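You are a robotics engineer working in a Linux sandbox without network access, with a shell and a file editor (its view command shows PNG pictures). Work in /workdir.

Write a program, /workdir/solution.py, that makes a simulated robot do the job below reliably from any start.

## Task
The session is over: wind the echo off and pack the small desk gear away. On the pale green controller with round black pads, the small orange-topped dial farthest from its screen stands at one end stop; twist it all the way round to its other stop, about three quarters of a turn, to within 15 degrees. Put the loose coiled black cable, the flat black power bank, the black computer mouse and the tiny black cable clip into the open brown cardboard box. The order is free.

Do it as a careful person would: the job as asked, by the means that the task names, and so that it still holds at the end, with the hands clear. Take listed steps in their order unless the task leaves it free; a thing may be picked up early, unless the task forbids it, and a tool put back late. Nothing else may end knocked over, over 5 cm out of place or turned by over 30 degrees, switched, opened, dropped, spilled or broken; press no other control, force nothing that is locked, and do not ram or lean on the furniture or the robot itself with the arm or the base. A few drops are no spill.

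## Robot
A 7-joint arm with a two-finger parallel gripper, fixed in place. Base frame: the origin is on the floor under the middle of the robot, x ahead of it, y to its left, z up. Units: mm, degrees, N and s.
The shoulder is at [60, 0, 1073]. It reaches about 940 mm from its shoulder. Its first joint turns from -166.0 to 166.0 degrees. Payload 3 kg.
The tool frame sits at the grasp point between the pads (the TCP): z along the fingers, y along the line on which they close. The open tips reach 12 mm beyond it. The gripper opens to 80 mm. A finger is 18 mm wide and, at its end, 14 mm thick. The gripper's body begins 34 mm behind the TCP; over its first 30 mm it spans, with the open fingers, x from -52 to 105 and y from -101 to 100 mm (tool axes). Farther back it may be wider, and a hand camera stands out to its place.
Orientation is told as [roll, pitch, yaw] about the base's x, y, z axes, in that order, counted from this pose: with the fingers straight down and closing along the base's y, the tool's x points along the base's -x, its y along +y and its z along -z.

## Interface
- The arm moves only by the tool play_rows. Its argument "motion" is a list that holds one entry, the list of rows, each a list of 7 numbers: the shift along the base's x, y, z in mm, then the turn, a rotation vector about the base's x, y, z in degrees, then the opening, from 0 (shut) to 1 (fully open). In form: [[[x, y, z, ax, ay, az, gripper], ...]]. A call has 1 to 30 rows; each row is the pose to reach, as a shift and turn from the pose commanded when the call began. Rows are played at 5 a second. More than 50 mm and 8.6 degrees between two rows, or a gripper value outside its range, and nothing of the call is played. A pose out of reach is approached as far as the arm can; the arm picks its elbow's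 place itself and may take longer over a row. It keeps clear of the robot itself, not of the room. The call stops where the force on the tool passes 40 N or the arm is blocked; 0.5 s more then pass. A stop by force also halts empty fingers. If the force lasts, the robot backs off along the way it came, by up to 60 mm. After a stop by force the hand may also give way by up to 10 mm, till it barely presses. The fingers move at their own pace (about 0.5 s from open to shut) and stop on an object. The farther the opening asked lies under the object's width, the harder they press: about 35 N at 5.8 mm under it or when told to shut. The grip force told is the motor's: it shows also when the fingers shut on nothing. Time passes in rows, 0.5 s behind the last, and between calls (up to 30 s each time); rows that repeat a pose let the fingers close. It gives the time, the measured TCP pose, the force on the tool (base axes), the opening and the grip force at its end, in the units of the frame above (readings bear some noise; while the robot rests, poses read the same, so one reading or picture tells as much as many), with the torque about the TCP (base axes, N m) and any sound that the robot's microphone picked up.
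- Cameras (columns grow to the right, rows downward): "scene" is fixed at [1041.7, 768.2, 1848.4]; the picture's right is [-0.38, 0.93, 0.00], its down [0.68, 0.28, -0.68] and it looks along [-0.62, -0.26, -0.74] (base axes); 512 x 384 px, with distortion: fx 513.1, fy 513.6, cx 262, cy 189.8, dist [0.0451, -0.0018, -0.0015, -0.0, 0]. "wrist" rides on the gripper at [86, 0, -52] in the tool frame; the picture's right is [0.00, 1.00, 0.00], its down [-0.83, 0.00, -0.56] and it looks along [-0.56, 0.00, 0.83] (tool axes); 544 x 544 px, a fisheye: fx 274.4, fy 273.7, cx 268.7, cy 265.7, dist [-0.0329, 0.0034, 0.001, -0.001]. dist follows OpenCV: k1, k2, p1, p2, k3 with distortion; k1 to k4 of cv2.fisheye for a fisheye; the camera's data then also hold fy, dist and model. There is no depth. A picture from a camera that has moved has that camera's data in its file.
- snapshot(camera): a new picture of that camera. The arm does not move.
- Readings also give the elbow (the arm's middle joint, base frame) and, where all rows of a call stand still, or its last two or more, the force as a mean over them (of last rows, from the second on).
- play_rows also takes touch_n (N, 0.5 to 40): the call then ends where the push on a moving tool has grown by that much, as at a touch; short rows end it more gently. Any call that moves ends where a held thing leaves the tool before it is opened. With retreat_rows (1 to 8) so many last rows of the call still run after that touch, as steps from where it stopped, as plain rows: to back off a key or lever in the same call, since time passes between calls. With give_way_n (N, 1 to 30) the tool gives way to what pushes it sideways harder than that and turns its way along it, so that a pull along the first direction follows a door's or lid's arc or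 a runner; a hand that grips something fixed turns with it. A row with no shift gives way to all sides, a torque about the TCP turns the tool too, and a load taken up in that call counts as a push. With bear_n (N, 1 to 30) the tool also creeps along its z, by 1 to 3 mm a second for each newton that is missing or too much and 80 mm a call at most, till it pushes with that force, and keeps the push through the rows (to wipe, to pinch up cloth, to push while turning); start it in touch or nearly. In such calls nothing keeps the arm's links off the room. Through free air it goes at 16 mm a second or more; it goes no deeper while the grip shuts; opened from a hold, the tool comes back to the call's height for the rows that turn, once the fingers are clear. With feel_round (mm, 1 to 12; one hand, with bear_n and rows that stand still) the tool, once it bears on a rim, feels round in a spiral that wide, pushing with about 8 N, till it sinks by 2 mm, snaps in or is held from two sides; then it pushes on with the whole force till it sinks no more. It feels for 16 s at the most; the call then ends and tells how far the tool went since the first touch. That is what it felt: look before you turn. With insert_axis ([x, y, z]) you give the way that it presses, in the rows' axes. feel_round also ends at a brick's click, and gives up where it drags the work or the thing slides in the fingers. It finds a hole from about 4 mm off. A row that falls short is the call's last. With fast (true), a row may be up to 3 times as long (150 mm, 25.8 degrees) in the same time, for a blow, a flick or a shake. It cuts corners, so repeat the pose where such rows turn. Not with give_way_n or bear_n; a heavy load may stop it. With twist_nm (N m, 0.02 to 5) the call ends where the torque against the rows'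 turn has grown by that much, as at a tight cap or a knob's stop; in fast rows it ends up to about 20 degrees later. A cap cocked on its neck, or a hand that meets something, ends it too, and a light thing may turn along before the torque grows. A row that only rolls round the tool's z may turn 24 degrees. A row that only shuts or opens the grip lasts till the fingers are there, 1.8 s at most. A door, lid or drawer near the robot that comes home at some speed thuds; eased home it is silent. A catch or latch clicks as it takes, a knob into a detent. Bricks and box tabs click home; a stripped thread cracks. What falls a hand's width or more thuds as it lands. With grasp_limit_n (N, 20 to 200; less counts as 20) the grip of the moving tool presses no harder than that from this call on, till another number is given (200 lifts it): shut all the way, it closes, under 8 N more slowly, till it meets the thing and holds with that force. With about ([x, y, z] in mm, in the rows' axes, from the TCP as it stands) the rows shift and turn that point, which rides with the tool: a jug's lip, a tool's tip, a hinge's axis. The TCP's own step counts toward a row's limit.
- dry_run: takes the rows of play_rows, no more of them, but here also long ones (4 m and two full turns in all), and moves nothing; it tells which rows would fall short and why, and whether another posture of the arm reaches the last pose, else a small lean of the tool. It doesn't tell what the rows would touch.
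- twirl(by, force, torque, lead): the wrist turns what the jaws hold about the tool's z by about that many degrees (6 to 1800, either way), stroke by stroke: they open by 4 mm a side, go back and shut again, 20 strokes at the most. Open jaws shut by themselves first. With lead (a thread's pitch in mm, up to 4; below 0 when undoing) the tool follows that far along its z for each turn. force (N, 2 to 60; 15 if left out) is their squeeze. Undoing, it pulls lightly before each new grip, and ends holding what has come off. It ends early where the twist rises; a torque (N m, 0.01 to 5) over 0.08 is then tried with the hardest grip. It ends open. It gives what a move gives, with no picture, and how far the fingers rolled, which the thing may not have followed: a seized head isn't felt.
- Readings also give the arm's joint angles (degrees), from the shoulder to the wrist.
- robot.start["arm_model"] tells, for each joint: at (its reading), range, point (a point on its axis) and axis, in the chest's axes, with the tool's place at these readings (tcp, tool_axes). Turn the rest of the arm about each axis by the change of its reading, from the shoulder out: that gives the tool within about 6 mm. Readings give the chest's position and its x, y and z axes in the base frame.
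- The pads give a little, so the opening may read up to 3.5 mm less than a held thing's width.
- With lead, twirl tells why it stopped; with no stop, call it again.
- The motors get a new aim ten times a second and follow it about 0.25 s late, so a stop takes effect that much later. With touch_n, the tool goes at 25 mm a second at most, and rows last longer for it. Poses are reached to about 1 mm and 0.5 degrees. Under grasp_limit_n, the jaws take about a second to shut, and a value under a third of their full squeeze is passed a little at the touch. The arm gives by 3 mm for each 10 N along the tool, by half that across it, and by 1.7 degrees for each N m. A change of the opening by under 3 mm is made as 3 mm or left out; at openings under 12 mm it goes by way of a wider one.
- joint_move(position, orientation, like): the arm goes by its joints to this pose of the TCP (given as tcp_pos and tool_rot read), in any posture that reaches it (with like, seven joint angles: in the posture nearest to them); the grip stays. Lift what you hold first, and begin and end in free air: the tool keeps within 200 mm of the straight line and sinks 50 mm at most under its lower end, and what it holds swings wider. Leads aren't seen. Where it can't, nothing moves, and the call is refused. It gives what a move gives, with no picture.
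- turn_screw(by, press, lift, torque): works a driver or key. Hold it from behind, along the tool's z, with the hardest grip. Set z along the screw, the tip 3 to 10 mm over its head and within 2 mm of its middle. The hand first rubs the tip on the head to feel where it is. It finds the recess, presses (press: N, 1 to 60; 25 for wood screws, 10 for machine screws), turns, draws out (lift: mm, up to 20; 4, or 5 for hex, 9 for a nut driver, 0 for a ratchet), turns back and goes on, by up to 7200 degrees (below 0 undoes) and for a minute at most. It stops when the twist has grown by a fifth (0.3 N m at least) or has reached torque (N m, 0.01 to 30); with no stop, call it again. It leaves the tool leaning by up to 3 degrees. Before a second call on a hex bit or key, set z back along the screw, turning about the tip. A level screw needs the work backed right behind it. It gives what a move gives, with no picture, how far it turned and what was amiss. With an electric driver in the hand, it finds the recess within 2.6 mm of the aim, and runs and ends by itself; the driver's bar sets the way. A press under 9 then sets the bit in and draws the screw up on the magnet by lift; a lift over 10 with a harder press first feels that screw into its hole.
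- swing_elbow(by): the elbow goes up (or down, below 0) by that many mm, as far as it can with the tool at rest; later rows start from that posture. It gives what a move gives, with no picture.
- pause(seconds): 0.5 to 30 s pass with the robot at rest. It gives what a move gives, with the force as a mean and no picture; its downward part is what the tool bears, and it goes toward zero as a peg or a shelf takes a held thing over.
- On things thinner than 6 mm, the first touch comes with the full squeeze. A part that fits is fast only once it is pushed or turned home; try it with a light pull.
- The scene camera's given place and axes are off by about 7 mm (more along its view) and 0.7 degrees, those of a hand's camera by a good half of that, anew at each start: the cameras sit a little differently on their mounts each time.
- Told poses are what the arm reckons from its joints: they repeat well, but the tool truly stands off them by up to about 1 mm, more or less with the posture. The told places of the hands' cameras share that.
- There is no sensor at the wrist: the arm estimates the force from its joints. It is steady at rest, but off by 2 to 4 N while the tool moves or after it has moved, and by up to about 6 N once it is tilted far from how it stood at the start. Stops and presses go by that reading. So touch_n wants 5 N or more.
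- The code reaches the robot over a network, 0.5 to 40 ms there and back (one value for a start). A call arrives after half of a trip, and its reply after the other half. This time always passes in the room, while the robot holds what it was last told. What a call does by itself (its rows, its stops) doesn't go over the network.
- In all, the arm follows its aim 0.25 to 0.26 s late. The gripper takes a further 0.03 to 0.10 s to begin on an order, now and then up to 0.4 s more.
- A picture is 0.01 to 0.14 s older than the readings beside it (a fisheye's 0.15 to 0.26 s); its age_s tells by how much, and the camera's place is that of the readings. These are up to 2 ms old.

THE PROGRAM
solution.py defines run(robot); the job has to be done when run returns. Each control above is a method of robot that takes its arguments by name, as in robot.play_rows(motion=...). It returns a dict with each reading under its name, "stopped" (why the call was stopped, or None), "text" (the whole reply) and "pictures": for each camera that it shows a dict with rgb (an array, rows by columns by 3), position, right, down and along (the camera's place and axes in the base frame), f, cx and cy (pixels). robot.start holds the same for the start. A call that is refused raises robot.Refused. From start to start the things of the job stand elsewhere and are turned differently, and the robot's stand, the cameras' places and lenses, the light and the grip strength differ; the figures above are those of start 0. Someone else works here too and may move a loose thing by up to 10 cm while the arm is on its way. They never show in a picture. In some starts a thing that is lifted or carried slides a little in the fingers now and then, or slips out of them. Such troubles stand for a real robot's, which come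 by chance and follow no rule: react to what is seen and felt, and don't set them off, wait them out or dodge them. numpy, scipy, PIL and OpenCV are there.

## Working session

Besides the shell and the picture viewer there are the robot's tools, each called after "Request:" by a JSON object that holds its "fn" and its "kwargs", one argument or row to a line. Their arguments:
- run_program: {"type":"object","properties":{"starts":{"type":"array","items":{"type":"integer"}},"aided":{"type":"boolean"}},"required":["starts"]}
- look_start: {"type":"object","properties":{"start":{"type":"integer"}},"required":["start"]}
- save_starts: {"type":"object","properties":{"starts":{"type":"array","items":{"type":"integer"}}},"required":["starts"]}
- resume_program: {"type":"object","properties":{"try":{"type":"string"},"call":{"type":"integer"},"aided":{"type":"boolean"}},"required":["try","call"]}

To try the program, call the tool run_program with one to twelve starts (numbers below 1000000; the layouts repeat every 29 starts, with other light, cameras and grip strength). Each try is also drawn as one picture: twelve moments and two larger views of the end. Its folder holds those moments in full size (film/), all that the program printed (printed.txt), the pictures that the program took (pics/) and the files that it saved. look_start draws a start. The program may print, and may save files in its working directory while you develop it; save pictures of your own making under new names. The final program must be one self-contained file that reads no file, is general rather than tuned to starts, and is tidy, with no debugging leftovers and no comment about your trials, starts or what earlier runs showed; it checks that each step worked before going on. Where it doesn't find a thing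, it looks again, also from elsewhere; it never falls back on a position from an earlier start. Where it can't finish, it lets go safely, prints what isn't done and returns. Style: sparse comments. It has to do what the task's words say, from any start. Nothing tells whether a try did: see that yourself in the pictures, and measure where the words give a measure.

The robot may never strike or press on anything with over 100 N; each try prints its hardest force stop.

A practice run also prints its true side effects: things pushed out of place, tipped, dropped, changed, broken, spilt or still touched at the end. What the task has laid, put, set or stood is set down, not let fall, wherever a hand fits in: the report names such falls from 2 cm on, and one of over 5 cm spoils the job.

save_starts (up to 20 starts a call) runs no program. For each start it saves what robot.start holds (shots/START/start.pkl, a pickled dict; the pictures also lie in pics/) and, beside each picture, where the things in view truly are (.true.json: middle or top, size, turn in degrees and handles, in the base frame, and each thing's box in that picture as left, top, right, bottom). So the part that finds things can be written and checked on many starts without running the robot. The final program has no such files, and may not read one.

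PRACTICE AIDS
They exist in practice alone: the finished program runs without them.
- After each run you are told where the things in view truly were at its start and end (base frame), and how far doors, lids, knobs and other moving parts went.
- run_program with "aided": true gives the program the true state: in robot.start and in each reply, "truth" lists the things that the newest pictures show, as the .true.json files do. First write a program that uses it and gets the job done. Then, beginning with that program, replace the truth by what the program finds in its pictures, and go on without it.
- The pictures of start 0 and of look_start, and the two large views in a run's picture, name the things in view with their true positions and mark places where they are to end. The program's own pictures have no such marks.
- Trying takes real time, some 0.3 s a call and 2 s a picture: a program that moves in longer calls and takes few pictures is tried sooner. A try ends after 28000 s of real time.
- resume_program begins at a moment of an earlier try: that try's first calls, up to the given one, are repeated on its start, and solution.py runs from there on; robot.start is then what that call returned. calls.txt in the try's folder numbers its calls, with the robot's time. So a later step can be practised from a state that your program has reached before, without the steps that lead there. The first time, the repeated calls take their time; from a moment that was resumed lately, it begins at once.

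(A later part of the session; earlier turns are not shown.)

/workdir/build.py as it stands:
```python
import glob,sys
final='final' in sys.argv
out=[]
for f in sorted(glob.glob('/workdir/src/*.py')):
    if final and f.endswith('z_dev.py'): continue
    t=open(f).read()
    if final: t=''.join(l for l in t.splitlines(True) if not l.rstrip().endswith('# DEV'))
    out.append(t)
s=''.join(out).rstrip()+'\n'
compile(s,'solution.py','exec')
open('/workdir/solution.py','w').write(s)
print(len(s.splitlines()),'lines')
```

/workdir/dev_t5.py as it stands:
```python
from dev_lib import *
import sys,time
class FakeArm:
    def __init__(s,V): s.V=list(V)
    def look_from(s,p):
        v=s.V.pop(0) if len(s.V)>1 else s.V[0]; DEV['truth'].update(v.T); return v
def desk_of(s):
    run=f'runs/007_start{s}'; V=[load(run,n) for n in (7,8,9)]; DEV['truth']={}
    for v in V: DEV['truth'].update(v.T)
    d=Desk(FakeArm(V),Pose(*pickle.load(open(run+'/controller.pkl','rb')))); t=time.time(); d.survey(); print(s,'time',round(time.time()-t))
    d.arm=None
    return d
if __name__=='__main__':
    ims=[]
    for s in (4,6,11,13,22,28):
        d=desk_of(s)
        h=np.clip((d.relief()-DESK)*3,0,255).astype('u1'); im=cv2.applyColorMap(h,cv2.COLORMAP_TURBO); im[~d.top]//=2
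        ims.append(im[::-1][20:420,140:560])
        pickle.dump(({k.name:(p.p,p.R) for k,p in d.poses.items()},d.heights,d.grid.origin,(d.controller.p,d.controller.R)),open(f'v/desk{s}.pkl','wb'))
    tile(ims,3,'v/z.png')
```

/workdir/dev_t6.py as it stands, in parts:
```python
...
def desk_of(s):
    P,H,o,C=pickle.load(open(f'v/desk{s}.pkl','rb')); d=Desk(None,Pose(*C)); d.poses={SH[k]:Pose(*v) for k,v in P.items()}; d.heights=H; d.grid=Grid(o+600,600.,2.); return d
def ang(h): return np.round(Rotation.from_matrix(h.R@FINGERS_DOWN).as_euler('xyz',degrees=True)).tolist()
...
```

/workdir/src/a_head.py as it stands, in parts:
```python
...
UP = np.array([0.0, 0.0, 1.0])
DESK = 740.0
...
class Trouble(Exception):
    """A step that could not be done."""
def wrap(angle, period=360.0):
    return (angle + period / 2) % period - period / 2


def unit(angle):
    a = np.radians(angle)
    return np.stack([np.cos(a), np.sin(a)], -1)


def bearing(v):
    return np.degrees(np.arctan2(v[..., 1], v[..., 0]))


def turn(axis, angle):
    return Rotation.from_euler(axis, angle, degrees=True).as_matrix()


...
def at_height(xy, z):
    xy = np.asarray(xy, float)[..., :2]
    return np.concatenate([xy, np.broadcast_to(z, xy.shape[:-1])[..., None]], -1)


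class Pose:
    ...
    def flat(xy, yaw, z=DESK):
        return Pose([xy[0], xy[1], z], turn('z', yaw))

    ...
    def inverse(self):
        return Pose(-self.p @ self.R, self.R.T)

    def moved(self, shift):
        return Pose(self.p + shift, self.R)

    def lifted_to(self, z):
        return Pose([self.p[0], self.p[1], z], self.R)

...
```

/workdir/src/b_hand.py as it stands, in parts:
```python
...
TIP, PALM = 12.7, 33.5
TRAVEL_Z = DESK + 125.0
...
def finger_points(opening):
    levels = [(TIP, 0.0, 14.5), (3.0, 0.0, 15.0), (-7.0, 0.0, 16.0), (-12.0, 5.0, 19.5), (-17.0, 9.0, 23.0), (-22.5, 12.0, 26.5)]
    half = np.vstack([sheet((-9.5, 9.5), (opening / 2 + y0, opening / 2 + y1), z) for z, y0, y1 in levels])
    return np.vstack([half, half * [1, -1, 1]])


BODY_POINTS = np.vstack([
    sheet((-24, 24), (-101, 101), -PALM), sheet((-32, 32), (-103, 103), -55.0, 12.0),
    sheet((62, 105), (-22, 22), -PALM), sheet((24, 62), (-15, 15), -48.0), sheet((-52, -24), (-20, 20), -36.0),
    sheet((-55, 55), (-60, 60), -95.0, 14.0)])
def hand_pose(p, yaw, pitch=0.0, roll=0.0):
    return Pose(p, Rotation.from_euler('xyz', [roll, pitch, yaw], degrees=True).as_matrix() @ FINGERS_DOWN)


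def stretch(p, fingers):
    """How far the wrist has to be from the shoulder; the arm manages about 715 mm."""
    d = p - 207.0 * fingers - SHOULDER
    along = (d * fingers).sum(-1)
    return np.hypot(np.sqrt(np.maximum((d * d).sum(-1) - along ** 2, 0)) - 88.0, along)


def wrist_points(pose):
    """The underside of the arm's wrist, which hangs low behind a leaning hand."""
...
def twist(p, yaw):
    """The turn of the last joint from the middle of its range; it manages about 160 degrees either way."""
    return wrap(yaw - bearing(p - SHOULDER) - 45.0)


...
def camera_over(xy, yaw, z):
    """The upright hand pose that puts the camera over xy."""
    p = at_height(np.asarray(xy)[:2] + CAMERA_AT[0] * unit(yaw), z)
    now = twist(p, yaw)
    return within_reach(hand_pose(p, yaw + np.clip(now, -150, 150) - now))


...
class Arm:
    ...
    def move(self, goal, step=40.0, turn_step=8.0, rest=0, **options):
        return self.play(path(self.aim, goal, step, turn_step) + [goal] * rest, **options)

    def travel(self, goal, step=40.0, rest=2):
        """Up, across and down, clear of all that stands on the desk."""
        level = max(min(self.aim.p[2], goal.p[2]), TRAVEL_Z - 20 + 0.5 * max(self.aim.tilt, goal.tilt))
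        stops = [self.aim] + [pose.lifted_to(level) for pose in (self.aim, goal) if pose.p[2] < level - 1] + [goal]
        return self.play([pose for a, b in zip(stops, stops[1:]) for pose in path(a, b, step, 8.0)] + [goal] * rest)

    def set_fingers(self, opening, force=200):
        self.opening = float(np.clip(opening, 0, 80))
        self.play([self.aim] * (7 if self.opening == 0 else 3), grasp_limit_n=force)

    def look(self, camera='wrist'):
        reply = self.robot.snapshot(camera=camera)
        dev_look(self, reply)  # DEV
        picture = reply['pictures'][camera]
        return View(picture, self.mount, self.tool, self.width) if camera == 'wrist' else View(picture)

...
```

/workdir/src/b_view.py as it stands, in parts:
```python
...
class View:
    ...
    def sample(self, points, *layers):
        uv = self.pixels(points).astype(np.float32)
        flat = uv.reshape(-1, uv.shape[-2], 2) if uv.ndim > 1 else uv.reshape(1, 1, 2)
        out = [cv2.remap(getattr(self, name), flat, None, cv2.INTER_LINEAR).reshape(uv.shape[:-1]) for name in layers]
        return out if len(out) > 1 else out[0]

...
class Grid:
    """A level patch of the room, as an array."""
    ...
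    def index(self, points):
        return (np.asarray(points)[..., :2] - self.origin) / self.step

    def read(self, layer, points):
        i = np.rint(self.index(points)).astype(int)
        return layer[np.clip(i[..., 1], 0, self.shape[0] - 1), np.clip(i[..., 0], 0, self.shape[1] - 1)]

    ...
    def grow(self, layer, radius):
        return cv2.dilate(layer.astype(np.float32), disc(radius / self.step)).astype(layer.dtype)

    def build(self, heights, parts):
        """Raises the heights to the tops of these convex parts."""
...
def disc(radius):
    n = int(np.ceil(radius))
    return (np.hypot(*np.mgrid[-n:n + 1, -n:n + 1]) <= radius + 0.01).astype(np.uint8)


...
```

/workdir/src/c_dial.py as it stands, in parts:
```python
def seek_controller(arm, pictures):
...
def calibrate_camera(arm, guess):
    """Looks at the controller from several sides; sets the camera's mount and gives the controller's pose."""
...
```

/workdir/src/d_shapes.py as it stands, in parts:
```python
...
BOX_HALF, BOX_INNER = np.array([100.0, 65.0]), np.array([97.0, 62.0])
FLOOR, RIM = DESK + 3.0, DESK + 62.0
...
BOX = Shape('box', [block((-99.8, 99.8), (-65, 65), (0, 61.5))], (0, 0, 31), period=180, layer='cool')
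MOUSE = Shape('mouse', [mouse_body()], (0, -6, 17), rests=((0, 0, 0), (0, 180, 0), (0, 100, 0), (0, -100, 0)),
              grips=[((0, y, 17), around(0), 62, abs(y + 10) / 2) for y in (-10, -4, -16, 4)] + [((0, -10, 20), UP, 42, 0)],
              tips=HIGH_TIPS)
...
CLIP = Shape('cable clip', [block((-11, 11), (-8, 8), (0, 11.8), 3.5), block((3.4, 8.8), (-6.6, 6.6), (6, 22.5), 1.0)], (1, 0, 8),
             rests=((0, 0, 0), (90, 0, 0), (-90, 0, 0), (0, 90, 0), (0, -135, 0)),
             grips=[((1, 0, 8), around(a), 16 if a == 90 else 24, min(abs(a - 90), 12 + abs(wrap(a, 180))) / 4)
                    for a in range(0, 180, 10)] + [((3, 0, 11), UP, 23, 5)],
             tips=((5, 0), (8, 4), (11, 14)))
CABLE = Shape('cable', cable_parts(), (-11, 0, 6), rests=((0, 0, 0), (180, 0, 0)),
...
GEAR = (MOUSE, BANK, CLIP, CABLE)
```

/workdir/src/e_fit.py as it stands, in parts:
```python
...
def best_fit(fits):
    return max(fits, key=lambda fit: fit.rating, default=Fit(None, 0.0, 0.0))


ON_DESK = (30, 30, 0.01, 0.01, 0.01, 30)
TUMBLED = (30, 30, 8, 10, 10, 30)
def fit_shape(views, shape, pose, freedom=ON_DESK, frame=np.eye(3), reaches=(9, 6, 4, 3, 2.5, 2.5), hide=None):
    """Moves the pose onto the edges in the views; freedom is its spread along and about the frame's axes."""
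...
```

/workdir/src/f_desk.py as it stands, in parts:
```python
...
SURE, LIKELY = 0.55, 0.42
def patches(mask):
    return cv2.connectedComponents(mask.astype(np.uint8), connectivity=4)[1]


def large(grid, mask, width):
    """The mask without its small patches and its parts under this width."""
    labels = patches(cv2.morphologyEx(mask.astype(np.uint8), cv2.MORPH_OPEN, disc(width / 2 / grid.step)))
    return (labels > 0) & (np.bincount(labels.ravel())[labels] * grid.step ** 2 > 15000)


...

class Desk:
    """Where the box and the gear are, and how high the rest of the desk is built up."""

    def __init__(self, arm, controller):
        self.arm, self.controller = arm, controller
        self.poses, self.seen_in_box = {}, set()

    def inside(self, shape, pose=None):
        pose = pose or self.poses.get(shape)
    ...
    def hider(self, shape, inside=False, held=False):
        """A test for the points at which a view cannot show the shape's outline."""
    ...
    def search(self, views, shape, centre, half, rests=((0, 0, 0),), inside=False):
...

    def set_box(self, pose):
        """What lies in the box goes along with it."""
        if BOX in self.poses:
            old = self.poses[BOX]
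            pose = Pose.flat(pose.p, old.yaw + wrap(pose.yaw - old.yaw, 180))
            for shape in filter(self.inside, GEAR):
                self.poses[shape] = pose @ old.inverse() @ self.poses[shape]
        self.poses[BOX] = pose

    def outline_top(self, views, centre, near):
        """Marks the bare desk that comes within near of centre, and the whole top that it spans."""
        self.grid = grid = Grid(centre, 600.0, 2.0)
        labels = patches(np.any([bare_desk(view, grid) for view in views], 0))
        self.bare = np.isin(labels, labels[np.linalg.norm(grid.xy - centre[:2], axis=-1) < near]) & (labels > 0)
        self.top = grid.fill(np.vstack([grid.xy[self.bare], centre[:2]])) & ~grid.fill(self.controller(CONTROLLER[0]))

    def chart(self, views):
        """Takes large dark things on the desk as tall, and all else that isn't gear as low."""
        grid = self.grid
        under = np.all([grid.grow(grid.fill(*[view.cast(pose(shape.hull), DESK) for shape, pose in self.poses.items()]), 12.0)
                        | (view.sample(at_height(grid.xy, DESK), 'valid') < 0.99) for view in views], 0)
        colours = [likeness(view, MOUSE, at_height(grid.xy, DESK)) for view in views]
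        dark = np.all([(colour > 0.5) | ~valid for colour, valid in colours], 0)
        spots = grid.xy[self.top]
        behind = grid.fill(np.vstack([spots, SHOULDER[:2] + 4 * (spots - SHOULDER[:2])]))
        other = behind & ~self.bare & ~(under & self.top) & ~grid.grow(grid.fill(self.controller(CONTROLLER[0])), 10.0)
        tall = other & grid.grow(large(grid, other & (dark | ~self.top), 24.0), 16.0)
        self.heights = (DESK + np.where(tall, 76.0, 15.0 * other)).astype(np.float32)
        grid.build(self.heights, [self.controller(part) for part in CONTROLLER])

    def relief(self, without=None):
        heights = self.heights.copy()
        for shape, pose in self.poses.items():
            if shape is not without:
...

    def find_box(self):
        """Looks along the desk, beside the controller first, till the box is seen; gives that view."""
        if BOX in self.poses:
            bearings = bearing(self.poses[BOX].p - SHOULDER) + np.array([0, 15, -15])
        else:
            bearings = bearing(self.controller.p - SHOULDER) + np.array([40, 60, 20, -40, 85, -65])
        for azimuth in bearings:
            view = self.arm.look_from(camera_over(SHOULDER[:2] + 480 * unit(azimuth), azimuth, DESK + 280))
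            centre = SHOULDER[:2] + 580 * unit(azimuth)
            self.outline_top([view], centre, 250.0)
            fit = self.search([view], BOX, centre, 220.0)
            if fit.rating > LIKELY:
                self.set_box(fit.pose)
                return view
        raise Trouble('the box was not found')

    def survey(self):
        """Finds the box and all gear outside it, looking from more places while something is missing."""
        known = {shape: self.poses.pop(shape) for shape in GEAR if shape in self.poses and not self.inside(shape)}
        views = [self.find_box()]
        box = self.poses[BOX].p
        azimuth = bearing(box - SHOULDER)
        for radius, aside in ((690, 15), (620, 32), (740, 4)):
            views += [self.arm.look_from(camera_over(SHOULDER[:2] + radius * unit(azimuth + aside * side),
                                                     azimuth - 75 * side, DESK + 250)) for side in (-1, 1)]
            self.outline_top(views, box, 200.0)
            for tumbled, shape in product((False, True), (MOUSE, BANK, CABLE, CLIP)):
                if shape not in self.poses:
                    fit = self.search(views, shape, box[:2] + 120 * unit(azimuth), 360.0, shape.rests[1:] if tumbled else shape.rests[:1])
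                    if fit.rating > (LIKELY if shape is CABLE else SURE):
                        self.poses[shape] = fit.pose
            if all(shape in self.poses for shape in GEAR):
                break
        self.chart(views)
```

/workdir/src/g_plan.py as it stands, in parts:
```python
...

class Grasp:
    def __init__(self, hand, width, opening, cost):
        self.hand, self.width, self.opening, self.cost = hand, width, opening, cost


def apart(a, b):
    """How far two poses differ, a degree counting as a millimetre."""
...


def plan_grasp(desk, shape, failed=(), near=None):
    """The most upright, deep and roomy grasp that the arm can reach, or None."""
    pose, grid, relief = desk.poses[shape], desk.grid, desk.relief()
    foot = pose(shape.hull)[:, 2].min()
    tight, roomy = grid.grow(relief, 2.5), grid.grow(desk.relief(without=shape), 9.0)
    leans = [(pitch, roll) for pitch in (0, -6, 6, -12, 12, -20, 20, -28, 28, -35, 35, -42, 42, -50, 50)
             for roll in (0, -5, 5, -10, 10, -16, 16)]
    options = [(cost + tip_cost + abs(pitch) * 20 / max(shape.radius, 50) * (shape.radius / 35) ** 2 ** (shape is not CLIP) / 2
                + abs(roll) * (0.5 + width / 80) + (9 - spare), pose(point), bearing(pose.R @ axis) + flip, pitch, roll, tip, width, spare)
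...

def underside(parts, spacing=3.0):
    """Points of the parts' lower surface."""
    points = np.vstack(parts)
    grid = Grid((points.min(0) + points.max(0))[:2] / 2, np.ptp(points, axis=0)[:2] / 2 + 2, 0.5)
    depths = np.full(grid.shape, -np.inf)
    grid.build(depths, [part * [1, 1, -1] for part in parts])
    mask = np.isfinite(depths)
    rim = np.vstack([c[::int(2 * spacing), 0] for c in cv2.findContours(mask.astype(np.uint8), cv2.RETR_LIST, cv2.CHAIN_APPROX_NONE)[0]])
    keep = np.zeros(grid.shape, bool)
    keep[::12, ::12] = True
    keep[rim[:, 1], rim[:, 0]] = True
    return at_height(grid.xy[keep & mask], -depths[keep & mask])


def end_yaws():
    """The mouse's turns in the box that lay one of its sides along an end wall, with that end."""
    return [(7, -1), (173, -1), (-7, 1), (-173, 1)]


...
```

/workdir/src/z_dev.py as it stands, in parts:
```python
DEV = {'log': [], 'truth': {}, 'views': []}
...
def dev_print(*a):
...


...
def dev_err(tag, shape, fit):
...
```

View /workdir/v/z.png

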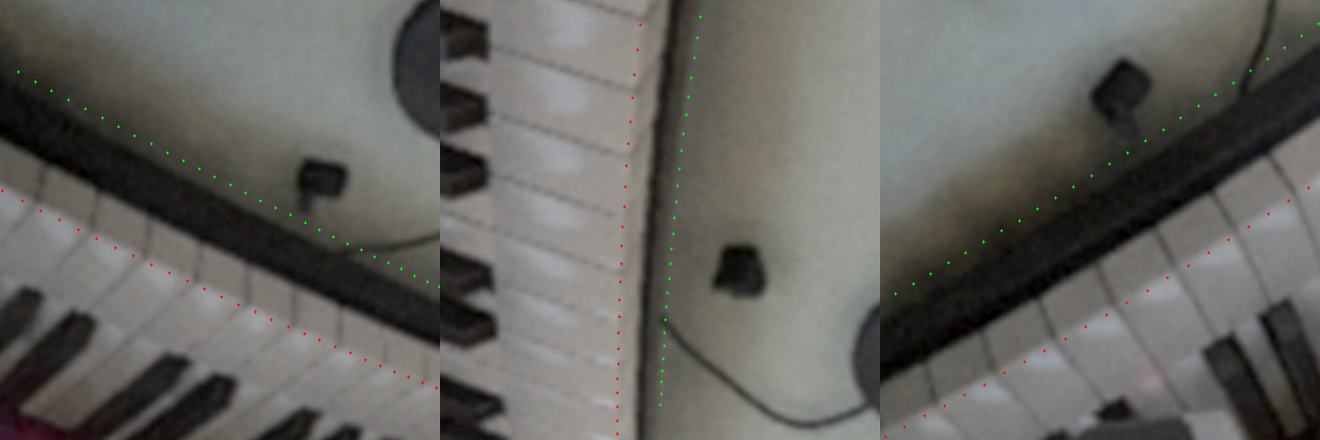

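```bash
cd /workdir && cat > edit.py <<'E'
def sub(f,a,b):
    f='/workdir/src/'+f; s=open(f).read(); assert s.count(a)==1,(f,a,s.count(a)); open(f,'w').write(s.replace(a,b))
def between(f,a,b,new):
    f='/workdir/src/'+f; s=open(f).read(); assert s.count(a)==1,(f,a,s.count(a)); i=s.index(a); j=s.index(b,i+1) if b else len(s); open(f,'w').write(s[:i]+new+s[j:])
E
python - <<'E'
from edit import *
sub('f_desk.py','''def large(grid, mask, width):
    """The mask without its small patches and its parts under this width."""
    labels = patches(cv2.morphologyEx(mask.astype(np.uint8), cv2.MORPH_OPEN, disc(width / 2 / grid.step)))
    return (labels > 0) & (np.bincount(labels.ravel())[labels] * grid.step ** 2 > 15000)''','''def large(grid, mask, width, area=15000):
    """The mask without its small patches and its parts under this width."""
    labels = patches(cv2.morphologyEx(mask.astype(np.uint8), cv2.MORPH_OPEN, disc(width / 2 / grid.step)))
    return (labels > 0) & (np.bincount(labels.ravel())[labels] * grid.step ** 2 > area)''')
sub('f_desk.py','''"""Takes large dark things on the desk as tall, and all else that isn't gear as low."""''','''"""Takes large dark things on the desk as tall, narrow ones as cords, and the rest as low."""''')
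sub('f_desk.py',"np.where(tall, 76.0, 15.0 * other)","np.select([tall, large(grid, other, 20.0, 0), other], [76.0, 15.0, 3.4])")
sub('d_shapes.py',"tips=((5, 0), (8, 4), (11, 14)))","tips=((5, 0), (8, 4), (11, 14), (14, 25)))")
sub('f_desk.py','''    def set_box(self, pose):''','''    def follow(self, view, shape):
        """The thing's fit at its known place, or within a hand's width of it if that is clearly better."""
        pose, inside = self.poses[shape], self.inside(shape)
        fit = fit_shape([view], shape, pose, TUMBLED if inside else ON_DESK, hide=self.hider(shape, inside))
        dev_err('follow', shape, fit)  # DEV
        if fit.rating < 0.7:
            other = self.search([view], shape, pose(shape.middle), 130.0, shape.rests, inside)
            if other.rating > fit.rating + 0.1:
                return other
        return fit

    def update(self, view, target):
        """Follows the target and what lies round it; False where the target is gone."""
        centre = self.poses[target].p
        for shape in [s for s in (BOX,) + GEAR if s in self.poses and (s is target or not self.inside(s))]:
            pose = self.poses[shape]
            shown = view.sample(pose(shape.hull), 'valid').mean()
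            if shape is target or (shown > 0.6 and np.linalg.norm(pose.p - centre) < 130 + shape.radius):
                fit = self.follow(view, shape)
                if fit.rating > LIKELY and (shape is target or shifted(shape, pose, fit.pose) > 5):
                    self.set_pose(shape, fit.pose)
                elif fit.rating <= LIKELY and shape is target:
                    return False
        return True

    def set_pose(self, shape, pose):''')
between('f_desk.py','''        """What lies in the box goes along with it."""''','    def outline_top','''        if shape is BOX and BOX in self.poses:
            old = self.poses[BOX]
            pose = Pose.flat(pose.p, old.yaw + wrap(pose.yaw - old.yaw, 180))
            for other in list(filter(self.inside, GEAR)):
                self.poses[other] = pose @ old.inverse() @ self.poses[other]
        self.poses[shape] = pose

''')
sub('f_desk.py',"self.set_box(fit.pose)","self.set_pose(BOX, fit.pose)")
sub('f_desk.py','''class Desk:''','''def shifted(shape, a, b):
    """How far the thing's outermost points lie apart in two poses."""
    return np.linalg.norm(a(shape.hull)[:, None] - b(shape.hull), axis=-1).min(1).max()


class Desk:''')
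sub('f_desk.py',"        known = {shape: self.poses.pop(shape) for shape in GEAR if shape in self.poses and not self.inside(shape)}\n","        self.poses = {shape: pose for shape, pose in self.poses.items() if shape is BOX or self.inside(shape)}\n")
between('g_plan.py','def plan_grasp','def underside','''def collides(grid, heights, hand, opening):
    points = np.vstack([hand(finger_points(opening)), hand(BODY_POINTS), wrist_points(hand)])
    return (points[:, 2] < grid.read(heights, points) + 1.5).any()


def plan_grasp(desk, shape, failed=(), near=None):
    """The most upright, deep and roomy grasp that the arm can reach, or None."""
    pose, grid = desk.poses[shape], desk.grid
    foot = pose(shape.hull)[:, 2].min()
    tight, roomy = grid.grow(desk.relief(), 2.5), grid.grow(desk.relief(without=shape), 9.0)
    pitches = [sign * angle for angle in (6, 12, 20, 28, 35, 42, 50) for sign in (-1, 1)] + [0]
    options = [(cost + tip_cost + abs(pitch) * (0.25 if shape is CLIP else 1.0) + abs(roll) * (0.5 + width / 80) + 9 - spare,
                pose(point), bearing(pose.R @ axis) + flip, pitch, roll, tip, width, min(80, width + 2 * spare))
               for point, axis, width, cost in shape.grips if abs(pose.R[2] @ axis) < 0.6
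               for flip, (tip, tip_cost), pitch, roll, spare in product((-90, 90), shape.tips, pitches, (0, -5, 5, -10, 10, -16, 16), (9, 5))]
    best = None
    for cost, point, yaw, pitch, roll, tip, width, opening in sorted(options, key=lambda option: option[0]):
        if best and cost >= best.cost:
            break
        hand = hand_pose(point, yaw, pitch, roll)
        hand = hand.moved(-6.0 * hand.R[:, 2]).lifted_to(foot + tip - TIP * hand.R[2, 2])
        reach, turned = stretch(hand.p, hand.R[:, 2]), abs(twist(hand.p, yaw))
        if reach > 710 or turned > 150 or collides(grid, tight, hand, opening):
            continue
        cost += 12 * collides(grid, roomy, hand, opening) + max(reach - 698, 0) / 2 + max(turned - 90, 0) / 30
        cost += 40 * sum(apart(hand, other) < 12 for other in failed) + (min(apart(hand, near), 30) / 6 if near else 0)
        if best is None or cost < best.cost:
            best = Grasp(hand, width, opening, cost)
    return best


''')
between('g_plan.py','def end_yaws',None,'''def stances(shape, held):
    """The upright hand and, where the thing then hangs askew, the hand that makes it level."""
    upright = hand_pose((0, 0, 0), 0)
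    up = (upright.R @ held.R)[:, np.argmax(abs(held.R[2]))]
    up = up * np.sign(up[2])
    if shape is CLIP or up[2] > 0.998:
        return [upright]
    return [upright, Pose((0, 0, 0), Rotation.align_vectors([UP], [up])[0].as_matrix() @ upright.R)]


def plan_spot(desk, shape, held, opening, anyhow=False):
    """The hand pose that sets the held thing down in the box with the most room round it, and that room."""
    box = Pose.flat(desk.poses[BOX].p, desk.poses[BOX].yaw, 0.0)
    grid, area = Grid((0, 0), BOX_INNER + 160, 1.0), Grid((0, 0), BOX_INNER, 1.0)
    heights = np.where((abs(grid.xy) < BOX_INNER).all(-1), FLOOR, RIM)
    for other in filter(desk.inside, GEAR):
        if other is not shape:
            grid.build(heights, [(box.inverse() @ desk.poses[other])(part) for part in other.solid])
    support = grid.read(-grid.grow(-heights, 8.0), area.xy)
    heights = np.rint(heights).astype(np.int16)
    lying = (stances(shape, held)[-1] @ held).R[2]
    foot, top = (shape.middle - shape.hull).dot(lying).max(), np.ptp(shape.hull @ lying)
    choices = []
    for stance in stances(shape, held):
        thing = stance @ held
        stance = stance.moved(-thing(shape.middle))
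        points = np.vstack([underside([(stance @ held)(part) for part in shape.solid]), stance(finger_points(opening)), stance(BODY_POINTS)])
        points = points[points[:, 2] < RIM - FLOOR]
        turns = [(yaw - thing.yaw, end) for yaw, end in END_YAWS] if shape is MOUSE and not anyhow else [(yaw, 0) for yaw in range(0, 360, 3)]
        for yaw, end in turns:
            if abs(twist(box.p, box.yaw + yaw)) < 140:
                level = np.zeros(area.shape, np.int16)
                cells = np.c_[grid.index(area.origin + (points @ turn('z', yaw).T)[:, :2]), points[:, 2]]
                for col, row, z in np.rint(cells).astype(int).tolist():
                    np.maximum(level, heights[row:row + area.shape[0], col:col + area.shape[1]] - z, out=level)
                fall = np.where(anyhow | (support + top < RIM), level - foot - support, np.inf)
                choices.append((fall, level, box @ Pose.flat((0, 0), yaw, 0.0) @ stance, end))
    best = (-np.inf, None, 0.0)
    for allowed, (fall, level, hand, end) in product((3, 7, 11, 16) + (30, 42) * anyhow, choices):
        if fall.min() > allowed:
            continue
        room = cv2.distanceTransform(np.pad(fall <= allowed, 1).astype(np.uint8), cv2.DIST_L2, cv2.DIST_MASK_PRECISE)[1:-1, 1:-1]
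        merit = 3 * np.minimum(room, 5) + 0.5 * np.minimum(room, 15) - 0.4 * allowed - 0.5 * (support - FLOOR)
        merit += 0.4 * (end * area.xy[..., 0] - abs(end * area.xy[..., 1])) - abs(wrap(hand.yaw - desk.arm.aim.yaw)) / 100
        cell = np.unravel_index(np.argmax(np.where(room > 0, merit, -np.inf)), area.shape)
        if merit[cell] > best[0]:
            close = np.linalg.norm(area.xy - area.xy[cell], axis=-1) < min(room[cell], 4)
            best = (merit[cell], hand.moved(box.R @ at_height(area.xy[cell], level[close].max() + 1.0)), room[cell])
    return best[1:]


''')
sub('g_plan.py','class Grasp:','''# The mouse's turns in the box that lay one of its sides along an end wall, each with that end.
END_YAWS = ((7, -1), (173, -1), (-7, 1), (-173, 1))


class Grasp:''')
E
cat > src/h_pack.py <<'E'
# ---------------------------------------------------------------- packing

CARRY_Z = DESK + 112.0
IN_HAND = (10, 3, 8, 6, 12, 8)


def rise(arm):
    arm.move(arm.aim.lifted_to(max(arm.aim.p[2], TRAVEL_Z)), 15.0)


def descend(desk, shape, grasp):
    """Brings the fingers down round the thing; False where it has moved or something is in the way."""
    arm, pose = desk.arm, desk.poses[shape]
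    arm.opening = grasp.opening
    arm.move(grasp.hand.lifted_to(arm.aim.p[2]), rest=1)
    for z in (pose(shape.hull)[:, 2].max() + TIP + 18, grasp.hand.p[2]):
        if not arm.move(grasp.hand.lifted_to(z), 5.0, rest=2, touch_n=8):
            return False
        fit = desk.follow(arm.look(), shape)
        if fit.rating < 0.3 or shifted(shape, pose, fit.pose) > 6:
            return False
    return True


def pick(desk, shape, failed):
    """Takes the thing up; gives its pose in the hand."""
    arm, earlier = desk.arm, None
    for _ in range(7):
        grasp = plan_grasp(desk, shape, failed, earlier)
        if grasp is None:
            raise Trouble(f'there is no room to grasp the {shape.name}')
        dev_print('grasp', shape.name, np.round(grasp.hand.p, 1), round(grasp.hand.yaw), round(grasp.hand.tilt), grasp.opening, round(grasp.cost, 1))  # DEV
        if earlier is None or apart(grasp.hand, earlier) > 25:
            earlier, arm.opening = grasp.hand, 80.0
            if not desk.update(arm.look_from(grasp.hand.lifted_to(TRAVEL_Z)), shape):
                del desk.poses[shape]
                raise Trouble(f'the {shape.name} is not where it was')
            continue
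        earlier = None
        if descend(desk, shape, grasp):
            arm.set_fingers(0)
            held = arm.tool.inverse() @ desk.poses[shape]
            if -12 < arm.width - grasp.width < 8 and arm.width > 3:
                arm.move(arm.aim.lifted_to(CARRY_Z), 12.0, rest=2)
                return held
            arm.set_fingers(grasp.opening)
        failed.append(grasp.hand)
        rise(arm)
    raise Trouble(f'the {shape.name} could not be grasped')


def see_held(desk, view, shape, held):
    """The thing's pose in the hand, where it may have slid."""
    tool, hide = desk.arm.tool, desk.hider(shape, held=True)
    if desk.arm.width < 3:
        del desk.poses[shape]
        raise Trouble(f'the {shape.name} slipped out of the fingers')
    fit = fit_shape([view], shape, tool @ held, IN_HAND, tool.R, (12, 8, 5, 4, 3, 3), hide)
    if fit.rating < 0.7:
        slides = [Pose((x, 0, z), turn('y', a)) for x, z, a in product((0, -10, 10), (0, 8), (0, -15, 15))]
        other = best_fit(fit_shape([view], shape, tool @ slide @ held, IN_HAND, tool.R, (20, 12, 7, 4, 3, 3), hide) for slide in slides)
        fit = other if other.rating > fit.rating + 0.1 else fit
    dev_err('held', shape, fit)  # DEV
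    desk.poses[shape] = fit.pose if fit.rating > 0.3 else tool @ held
    dev_print('   in hand', np.round((tool.inverse() @ desk.poses[shape])(shape.middle), 1))  # DEV
    return tool.inverse() @ desk.poses[shape]


def stow(desk, shape, held, anyhow):
    """Sets the held thing down in the box."""
    arm = desk.arm
    for _ in range(7):
        view = arm.look()
        held = see_held(desk, view, shape, held)
        near = np.linalg.norm((view.eye - desk.poses[BOX].p)[:2]) < 170
        if near:
            fit = desk.follow(view, BOX)
            if fit.rating > LIKELY and shifted(BOX, fit.pose, desk.poses[BOX]) > 3:
                desk.set_pose(BOX, fit.pose)
        hand, room = plan_spot(desk, shape, held, arm.width + 8, anyhow)
        if hand is None:
            raise Trouble(f'there is no room for the {shape.name} in the box')
        dev_print('spot', shape.name, np.round(hand.p, 1), round(hand.yaw), round(hand.tilt), room)  # DEV
        over = hand.lifted_to(max(CARRY_Z, RIM + 15 + hand.p[2] - (hand @ held)(shape.hull)[:, 2].min()))
        there = near and apart(arm.aim, over) < 15
        if not arm.move(over, 25.0, 6.0, rest=2) or not there:
            continue
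        arm.move(hand, 5.0, rest=2, touch_n=7)
        held = see_held(desk, arm.look(), shape, held)
        if arm.tool.p[2] < hand.p[2] + 8 and desk.inside(shape):
            arm.set_fingers(arm.width + 8)
            rise(arm)
            return
        arm.move(over, 12.0, rest=2)
    raise Trouble(f'the {shape.name} could not be set down in the box')


def inspect_box(desk):
    """Looks into the box and corrects where it and its contents are."""
    arm, box = desk.arm, desk.poses[BOX]
    yaw = min((box.yaw + k * 90 for k in range(4)), key=lambda yaw: abs(wrap(yaw - arm.aim.yaw)) + 2 * max(abs(twist(box.p, yaw)) - 110, 0))
    arm.opening = 80.0
    view = arm.look_from(camera_over(box.p[:2] - 40 * unit(yaw), yaw, DESK + 170))
    if not desk.update(view, BOX):
        view = desk.find_box()
    for shape in filter(desk.inside, GEAR):
        fit = desk.follow(view, shape)
        if fit.rating > LIKELY:
            desk.poses[shape] = fit.pose


def shove_mouse(desk):
    """Pushes the mouse against an end wall with the spread fingertips."""
    arm, box, pose = desk.arm, desk.poses[BOX], desk.poses[MOUSE]
    local = box.inverse() @ pose
    yaw, end = min(END_YAWS, key=lambda e: abs(wrap(local.yaw - e[0])) + 500 * (e[1] * local.p[0] < 0))
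    goal = Pose.flat((0, 0), yaw, 3.0)
    goal = box @ goal.moved([end * (BOX_INNER[0] + 0.5 - (end * goal(MOUSE.hull)[:, 0]).max()), 0, 0])
    side = -end * np.sign(np.cos(np.radians(yaw)))
    flip = min((0, 180), key=lambda flip: abs(twist(box.p, goal.yaw + flip)))
    start, finish = (hand_pose(at_height(p([side * (37.7 + gap), -6, 0]), RIM - PALM + 3), p.yaw + flip)
                     for p, gap in ((pose, 9), (goal, 0)))
    arm.opening = 40.0
    if arm.travel(start.lifted_to(CARRY_Z)) and arm.move(start, 5.0, rest=1, touch_n=7):
        arm.move(finish, 4.0, 2.0, rest=2, touch_n=8)
        desk.poses[MOUSE] = goal
        arm.move(arm.aim.moved(-5 * end * box.R[:, 0]), 5.0)
    rise(arm)


E
cat > src/y_run.py <<'E'
def run(robot):
    arm = Arm(robot)
    controller = calibrate_camera(arm, seek_controller(arm, robot.start['pictures']))
    desk = Desk(arm, controller)
    desk.survey()
    for shape in GEAR:
        try:
            stow(desk, shape, pick(desk, shape, []), False)
            inspect_box(desk)
            if shape is MOUSE:
                shove_mouse(desk)
                inspect_box(desk)
        except Trouble as trouble:
            print(trouble)
            arm.look()
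            return


E
sed -i 's/d=Desk(None,Pose(\*C));/d=Desk(type("A",(),{"aim":hand_pose((0,0,0),45)}),Pose(*C));/' dev_t6.py
python dev_t5.py >/dev/null; python dev_t6.py | grep -v mouse; python build.py
```

```text
4
   power bank z 764.7 [0.0, 0.0, -170.0] cost 0.7 open 68 reach 605 0.2s | spot [29.0, 0.0, 18.0] -129 tcp z 769.7 [0.0, 0.0] room 4.0 0.8s
   cable clip z 764.2 [-10.0, 35.0, -175.0] cost 54.5 open 42 reach 707 2.0s | spot [-5.0, -40.0, 14.0] -162 tcp z 769.2 [0.0, 0.0] room 5.7 0.8s
   cable      z 755.7 [0.0, 0.0, 145.0] cost 0.2 open 28 reach 565 0.2s | spot [41.0, -6.0, 36.0] -214 tcp z 785.7 [0.0, 0.0] room 13.0 0.8s
6
   power bank z 764.7 [0.0, 0.0, 31.0] cost 0.0 open 68 reach 682 0.1s | spot [29.0, -0.0, 18.0] -51 tcp z 769.7 [0.0, 0.0] room 4.0 0.6s
   cable clip z 757.4 [0.0, 42.0, -81.0] cost 20.0 open 42 reach 701 0.4s | spot [-5.0, 43.0, 20.0] -83 tcp z 769.7 [0.0, 0.0] room 5.8 0.6s
   cable      z 755.7 [0.0, 0.0, -170.0] cost 0.2 open 28 reach 624 0.1s | spot [40.0, 8.0, 36.0] -148 tcp z 785.7 [0.0, 0.0] room 14.0 0.7s
11
   power bank z 764.7 [0.0, 0.0, -108.0] cost 1.3 open 68 reach 623 0.2s | spot [29.0, 0.0, 18.0] -129 tcp z 769.7 [0.0, 0.0] room 4.0 0.6s
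   cable clip z 757.4 [0.0, 42.0, -91.0] cost 27.0 open 34 reach 706 0.5s | spot [-5.0, -47.0, 23.0] -3 tcp z 772.7 [0.0, 0.0] room 5.0 0.6s
   cable      z 755.7 [0.0, 0.0, -170.0] cost 0.2 open 28 reach 576 0.1s | spot [38.0, -8.0, 36.0] -217 tcp z 785.7 [0.0, 0.0] room 13.0 0.7s
13
   power bank z 764.7 [0.0, 0.0, 24.0] cost 0.2 open 68 reach 597 0.2s | spot [29.0, -0.0, 18.0] 51 tcp z 769.7 [0.0, 0.0] room 4.0 0.6s
   cable clip z 758.4 [0.0, 35.0, -119.0] cost 16.6 open 42 reach 653 0.4s | spot [-5.0, -47.0, 22.0] -3 tcp z 772.5 [0.0, 0.0] room 5.0 0.6s
   cable      z 755.7 [0.0, 0.0, -123.0] cost 5.4 open 28 reach 480 0.1s | spot [26.0, -8.0, 36.0] -224 tcp z 785.7 [0.0, 0.0] room 8.0 0.6s
22
   power bank z 764.7 [0.0, 0.0, 62.0] cost 0.0 open 68 reach 628 0.1s | spot [29.0, 0.0, 18.0] 51 tcp z 769.7 [0.0, 0.0] room 4.0 0.8s
   cable clip z 757.7 [0.0, 0.0, 141.0] cost 0.0 open 34 reach 619 0.3s | spot [-6.0, -44.0, 20.0] -90 tcp z 769.7 [0.0, 0.0] room 7.6 0.6s
   cable      z 755.7 [0.0, 0.0, -171.0] cost 0.2 open 28 reach 577 0.1s | spot [38.0, -8.0, 36.0] -217 tcp z 785.7 [0.0, 0.0] room 13.0 0.8s
28
   power bank z 764.7 [0.0, 0.0, -135.0] cost 0.3 open 68 reach 593 0.1s | spot [29.0, 0.0, 18.0] -129 tcp z 769.7 [0.0, 0.0] room 4.0 0.6s
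   cable clip z 757.4 [-0.0, -12.0, 20.0] cost 3.3 open 34 reach 616 0.3s | spot [-4.0, -43.0, 20.0] 87 tcp z 769.5 [0.0, 0.0] room 7.0 0.6s
   cable      z 755.7 [0.0, 0.0, -170.0] cost 0.2 open 28 reach 556 0.1s | spot [38.0, -8.0, 36.0] -217 tcp z 785.7 [0.0, 0.0] room 13.0 0.7s
1253 lines
```

Request:
{"fn": "run_program", "kwargs": {
  "starts": [0,22],
  "aided": true
}}

```text
start 0: the program ran to its end; ended at 196 s after 97 calls; force stops 0; side effects: power brick is still touched; picture: runs/008_start0/film.png
truly, at the start (base frame, mm): pad controller echo dial middle [550.0, 326.0, 768.0], turned to 270.0 degrees (shut 0.0, open 270.0); coiled cable middle [282.0, 629.0, 747.0], turned 45.0 degrees; tape box middle [131.0, 555.0, 771.0], turned -45.0 degrees; power bank middle [216.0, 726.0, 753.0], turned -140.0 degrees; computer mouse middle [-16.0, 728.0, 761.0], turned -2.0 degrees; cable clip middle [191.0, 837.0, 751.0], turned 159.0 degrees; pad controller rec key middle [239.0, 399.0, 762.0], slid to -0.0 (shut 0.0, open 2.0); pad controller stop key middle [254.0, 377.0, 762.0], slid to -0.0 (shut 0.0, open 2.0); pad controller play key middle [269.0, 356.0, 762.0], slid to -0.0 (shut 0.0, open 2.0); pad controller pad one middle [295.0, 432.0, 762.0], slid to -0.0 (shut 0.0, open 2.0); pad controller undo key middle [284.0, 335.0, 762.0], slid to -0.0 (shut 0.0, open 2.0); pad controller pad two middle [324.0, 391.0, 762.0], slid to -0.0 (shut 0.0, open 2.0); pad controller save key middle [299.0, 313.0, 762.0], slid to -0.0 (shut 0.0, open 2.0); pad controller roll pad middle [318.0, 326.0, 762.0], slid to -0.0 (shut 0.0, open 2.0); pad controller pad six middle [347.0, 438.0, 762.0], slid to -0.0 (shut 0.0, open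 2.0); computer mouse scroll wheel middle [-18.0, 756.0, 767.0], turned to -0.0 degrees (shut 0.0, open 360.0)
truly, at the end (base frame, mm): pad controller echo dial middle [550.0, 326.0, 768.0], turned to 270.0 degrees (shut 0.0, open 270.0); coiled cable middle [282.0, 629.0, 747.0], turned 45.0 degrees; tape box middle [131.0, 555.0, 771.0], turned -45.0 degrees; power bank middle [153.0, 532.0, 846.0], turned -174.0 degrees; computer mouse middle [88.0, 603.0, 765.0], turned -41.0 degrees; cable clip middle [191.0, 837.0, 751.0], turned 159.0 degrees; computer mouse scroll wheel middle [104.0, 625.0, 771.0], turned to -0.0 degrees (shut 0.0, open 360.0); pad controller rec key middle [239.0, 399.0, 762.0], slid to -0.0 (shut 0.0, open 2.0); pad controller pad one middle [295.0, 432.0, 762.0], slid to -0.0 (shut 0.0, open 2.0); pad controller stop key middle [254.0, 377.0, 762.0], slid to -0.0 (shut 0.0, open 2.0); pad controller play key middle [269.0, 356.0, 762.0], slid to -0.0 (shut 0.0, open 2.0); pad controller pad six middle [347.0, 438.0, 762.0], slid to -0.0 (shut 0.0, open 2.0); pad controller pad two middle [324.0, 391.0, 762.0], slid to -0.0 (shut 0.0, open 2.0); pad controller pad eleven middle [371.0, 485.0, 762.0], slid to -0.0 (shut 0.0, open 2.0); pad controller undo key middle [284.0, 335.0, 762.0], slid to -0.0 (shut 0.0, open 2.0); pad controller pad seven middle [376.0, 397.0, 762.0], slid to -0.0 (shut 0.0, open 2.0)
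truly, parts that move: pad controller echo dial turns from 0 (shut) to 270 (open) degrees: 270 at the start, 270 to 270 on the way, 270 at the end; pad controller rec key slides from 0 (shut) to 2 (open) mm: -0 at the start, -0 to -0 on the way, -0 at the end; pad controller stop key slides from 0 (shut) to 2 (open) mm: -0 at the start, -0 to -0 on the way, -0 at the end; pad controller play key slides from 0 (shut) to 2 (open) mm: -0 at the start, -0 to -0 on the way, -0 at the end; pad controller pad one slides from 0 (shut) to 2 (open) mm: -0 at the start, -0 to -0 on the way, -0 at the end; pad controller undo key slides from 0 (shut) to 2 (open) mm: -0 at the start, -0 to -0 on the way, -0 at the end; pad controller pad two slides from 0 (shut) to 2 (open) mm: -0 at the start, -0 to -0 on the way, -0 at the end; pad controller save key slides from 0 (shut) to 2 (open) mm: -0 at the start, -0 to -0 on the way, -0 at the end
the power bank could not be set down in the box

start 22: the program ran to its end; ended at 271 s after 131 calls; force stops 0; side effects: none; picture: runs/008_start22/film.png
truly, at the start (base frame, mm): pad controller echo dial middle [586.0, 290.0, 768.0], turned to 270.0 degrees (shut 0.0, open 270.0); coiled cable middle [318.0, 594.0, 747.0], turned 45.0 degrees; tape box middle [166.0, 520.0, 771.0], turned -45.0 degrees; power bank middle [269.0, 676.0, 753.0], turned -28.0 degrees; computer mouse middle [94.0, 715.0, 761.0], turned -135.0 degrees; cable clip middle [0.0, 693.0, 751.0], turned 144.0 degrees; pad controller pad seven middle [412.0, 361.0, 762.0], slid to -0.0 (shut 0.0, open 2.0); pad controller pad three middle [388.0, 314.0, 762.0], slid to -0.0 (shut 0.0, open 2.0); pad controller pad two middle [360.0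, 355.0, 762.0], slid to -0.0 (shut 0.0, open 2.0); pad controller pad eight middle [440.0, 320.0, 762.0], slid to -0.0 (shut 0.0, open 2.0); pad controller pad six middle [383.0, 402.0, 762.0], slid to -0.0 (shut 0.0, open 2.0); pad controller roll pad middle [354.0, 290.0, 762.0], slid to -0.0 (shut 0.0, open 2.0); pad controller pad thirteen middle [464.0, 367.0, 762.0], slid to -0.0 (shut 0.0, open 2.0); pad controller pad four middle [417.0, 273.0, 762.0], slid to -0.0 (shut 0.0, open 2.0); pad controller pad twelve middle [435.0, 408.0, 762.0], slid to -0.0 (shut 0.0, open 2.0); pad controller pad one middle [331.0, 396.0, 762.0], slid to -0.0 (shut 0.0, open 2.0)
truly, at the end (base frame, mm): pad controller echo dial middle [586.0, 290.0, 768.0], turned to 270.0 degrees (shut 0.0, open 270.0); coiled cable middle [195.0, 510.0, 777.0], turned 112.0 degrees; tape box middle [165.0, 521.0, 771.0], turned -45.0 degrees; power bank middle [186.0, 500.0, 757.0], turned 84.0 degrees; computer mouse middle [115.0, 565.0, 765.0], turned 133.0 degrees; cable clip middle [183.0, 551.0, 755.0], turned 60.0 degrees; computer mouse scroll wheel middle [97.0, 544.0, 771.0], turned to -0.0 degrees (shut 0.0, open 360.0); pad controller rec key middle [275.0, 363.0, 762.0], slid to -0.0 (shut 0.0, open 2.0); pad controller stop key middle [290.0, 342.0, 762.0], slid to -0.0 (shut 0.0, open 2.0); pad controller pad one middle [331.0, 396.0, 762.0], slid to -0.0 (shut 0.0, open 2.0); pad controller play key middle [305.0, 321.0, 762.0], slid to -0.0 (shut 0.0, open 2.0); pad controller pad two middle [360.0, 355.0, 762.0], slid to -0.0 (shut 0.0, open 2.0); pad controller pad six middle [383.0, 402.0, 762.0], slid to -0.0 (shut 0.0, open 2.0); pad controller undo key middle [319.0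, 299.0, 762.0], slid to -0.0 (shut 0.0, open 2.0); pad controller pad eleven middle [406.0, 449.0, 762.0], slid to -0.0 (shut 0.0, open 2.0); pad controller save key middle [334.0, 278.0, 762.0], slid to -0.0 (shut 0.0, open 2.0)
truly, parts that move: pad controller echo dial turns from 0 (shut) to 270 (open) degrees: 270 at the start, 270 to 270 on the way, 270 at the end; pad controller pad seven slides from 0 (shut) to 2 (open) mm: -0 at the start, -0 to -0 on the way, -0 at the end; pad controller pad three slides from 0 (shut) to 2 (open) mm: -0 at the start, -0 to -0 on the way, -0 at the end; pad controller pad two slides from 0 (shut) to 2 (open) mm: -0 at the start, -0 to -0 on the way, -0 at the end; pad controller pad eight slides from 0 (shut) to 2 (open) mm: -0 at the start, -0 to -0 on the way, -0 at the end; pad controller pad six slides from 0 (shut) to 2 (open) mm: -0 at the start, -0 to -0 on the way, -0 at the end; pad controller roll pad slides from 0 (shut) to 2 (open) mm: -0 at the start, -0 to -0 on the way, -0 at the end; pad controller pad thirteen slides from 0 (shut) to 2 (open) mm: -0 at the start, -0 to -0 on the way, -0 at the end
```

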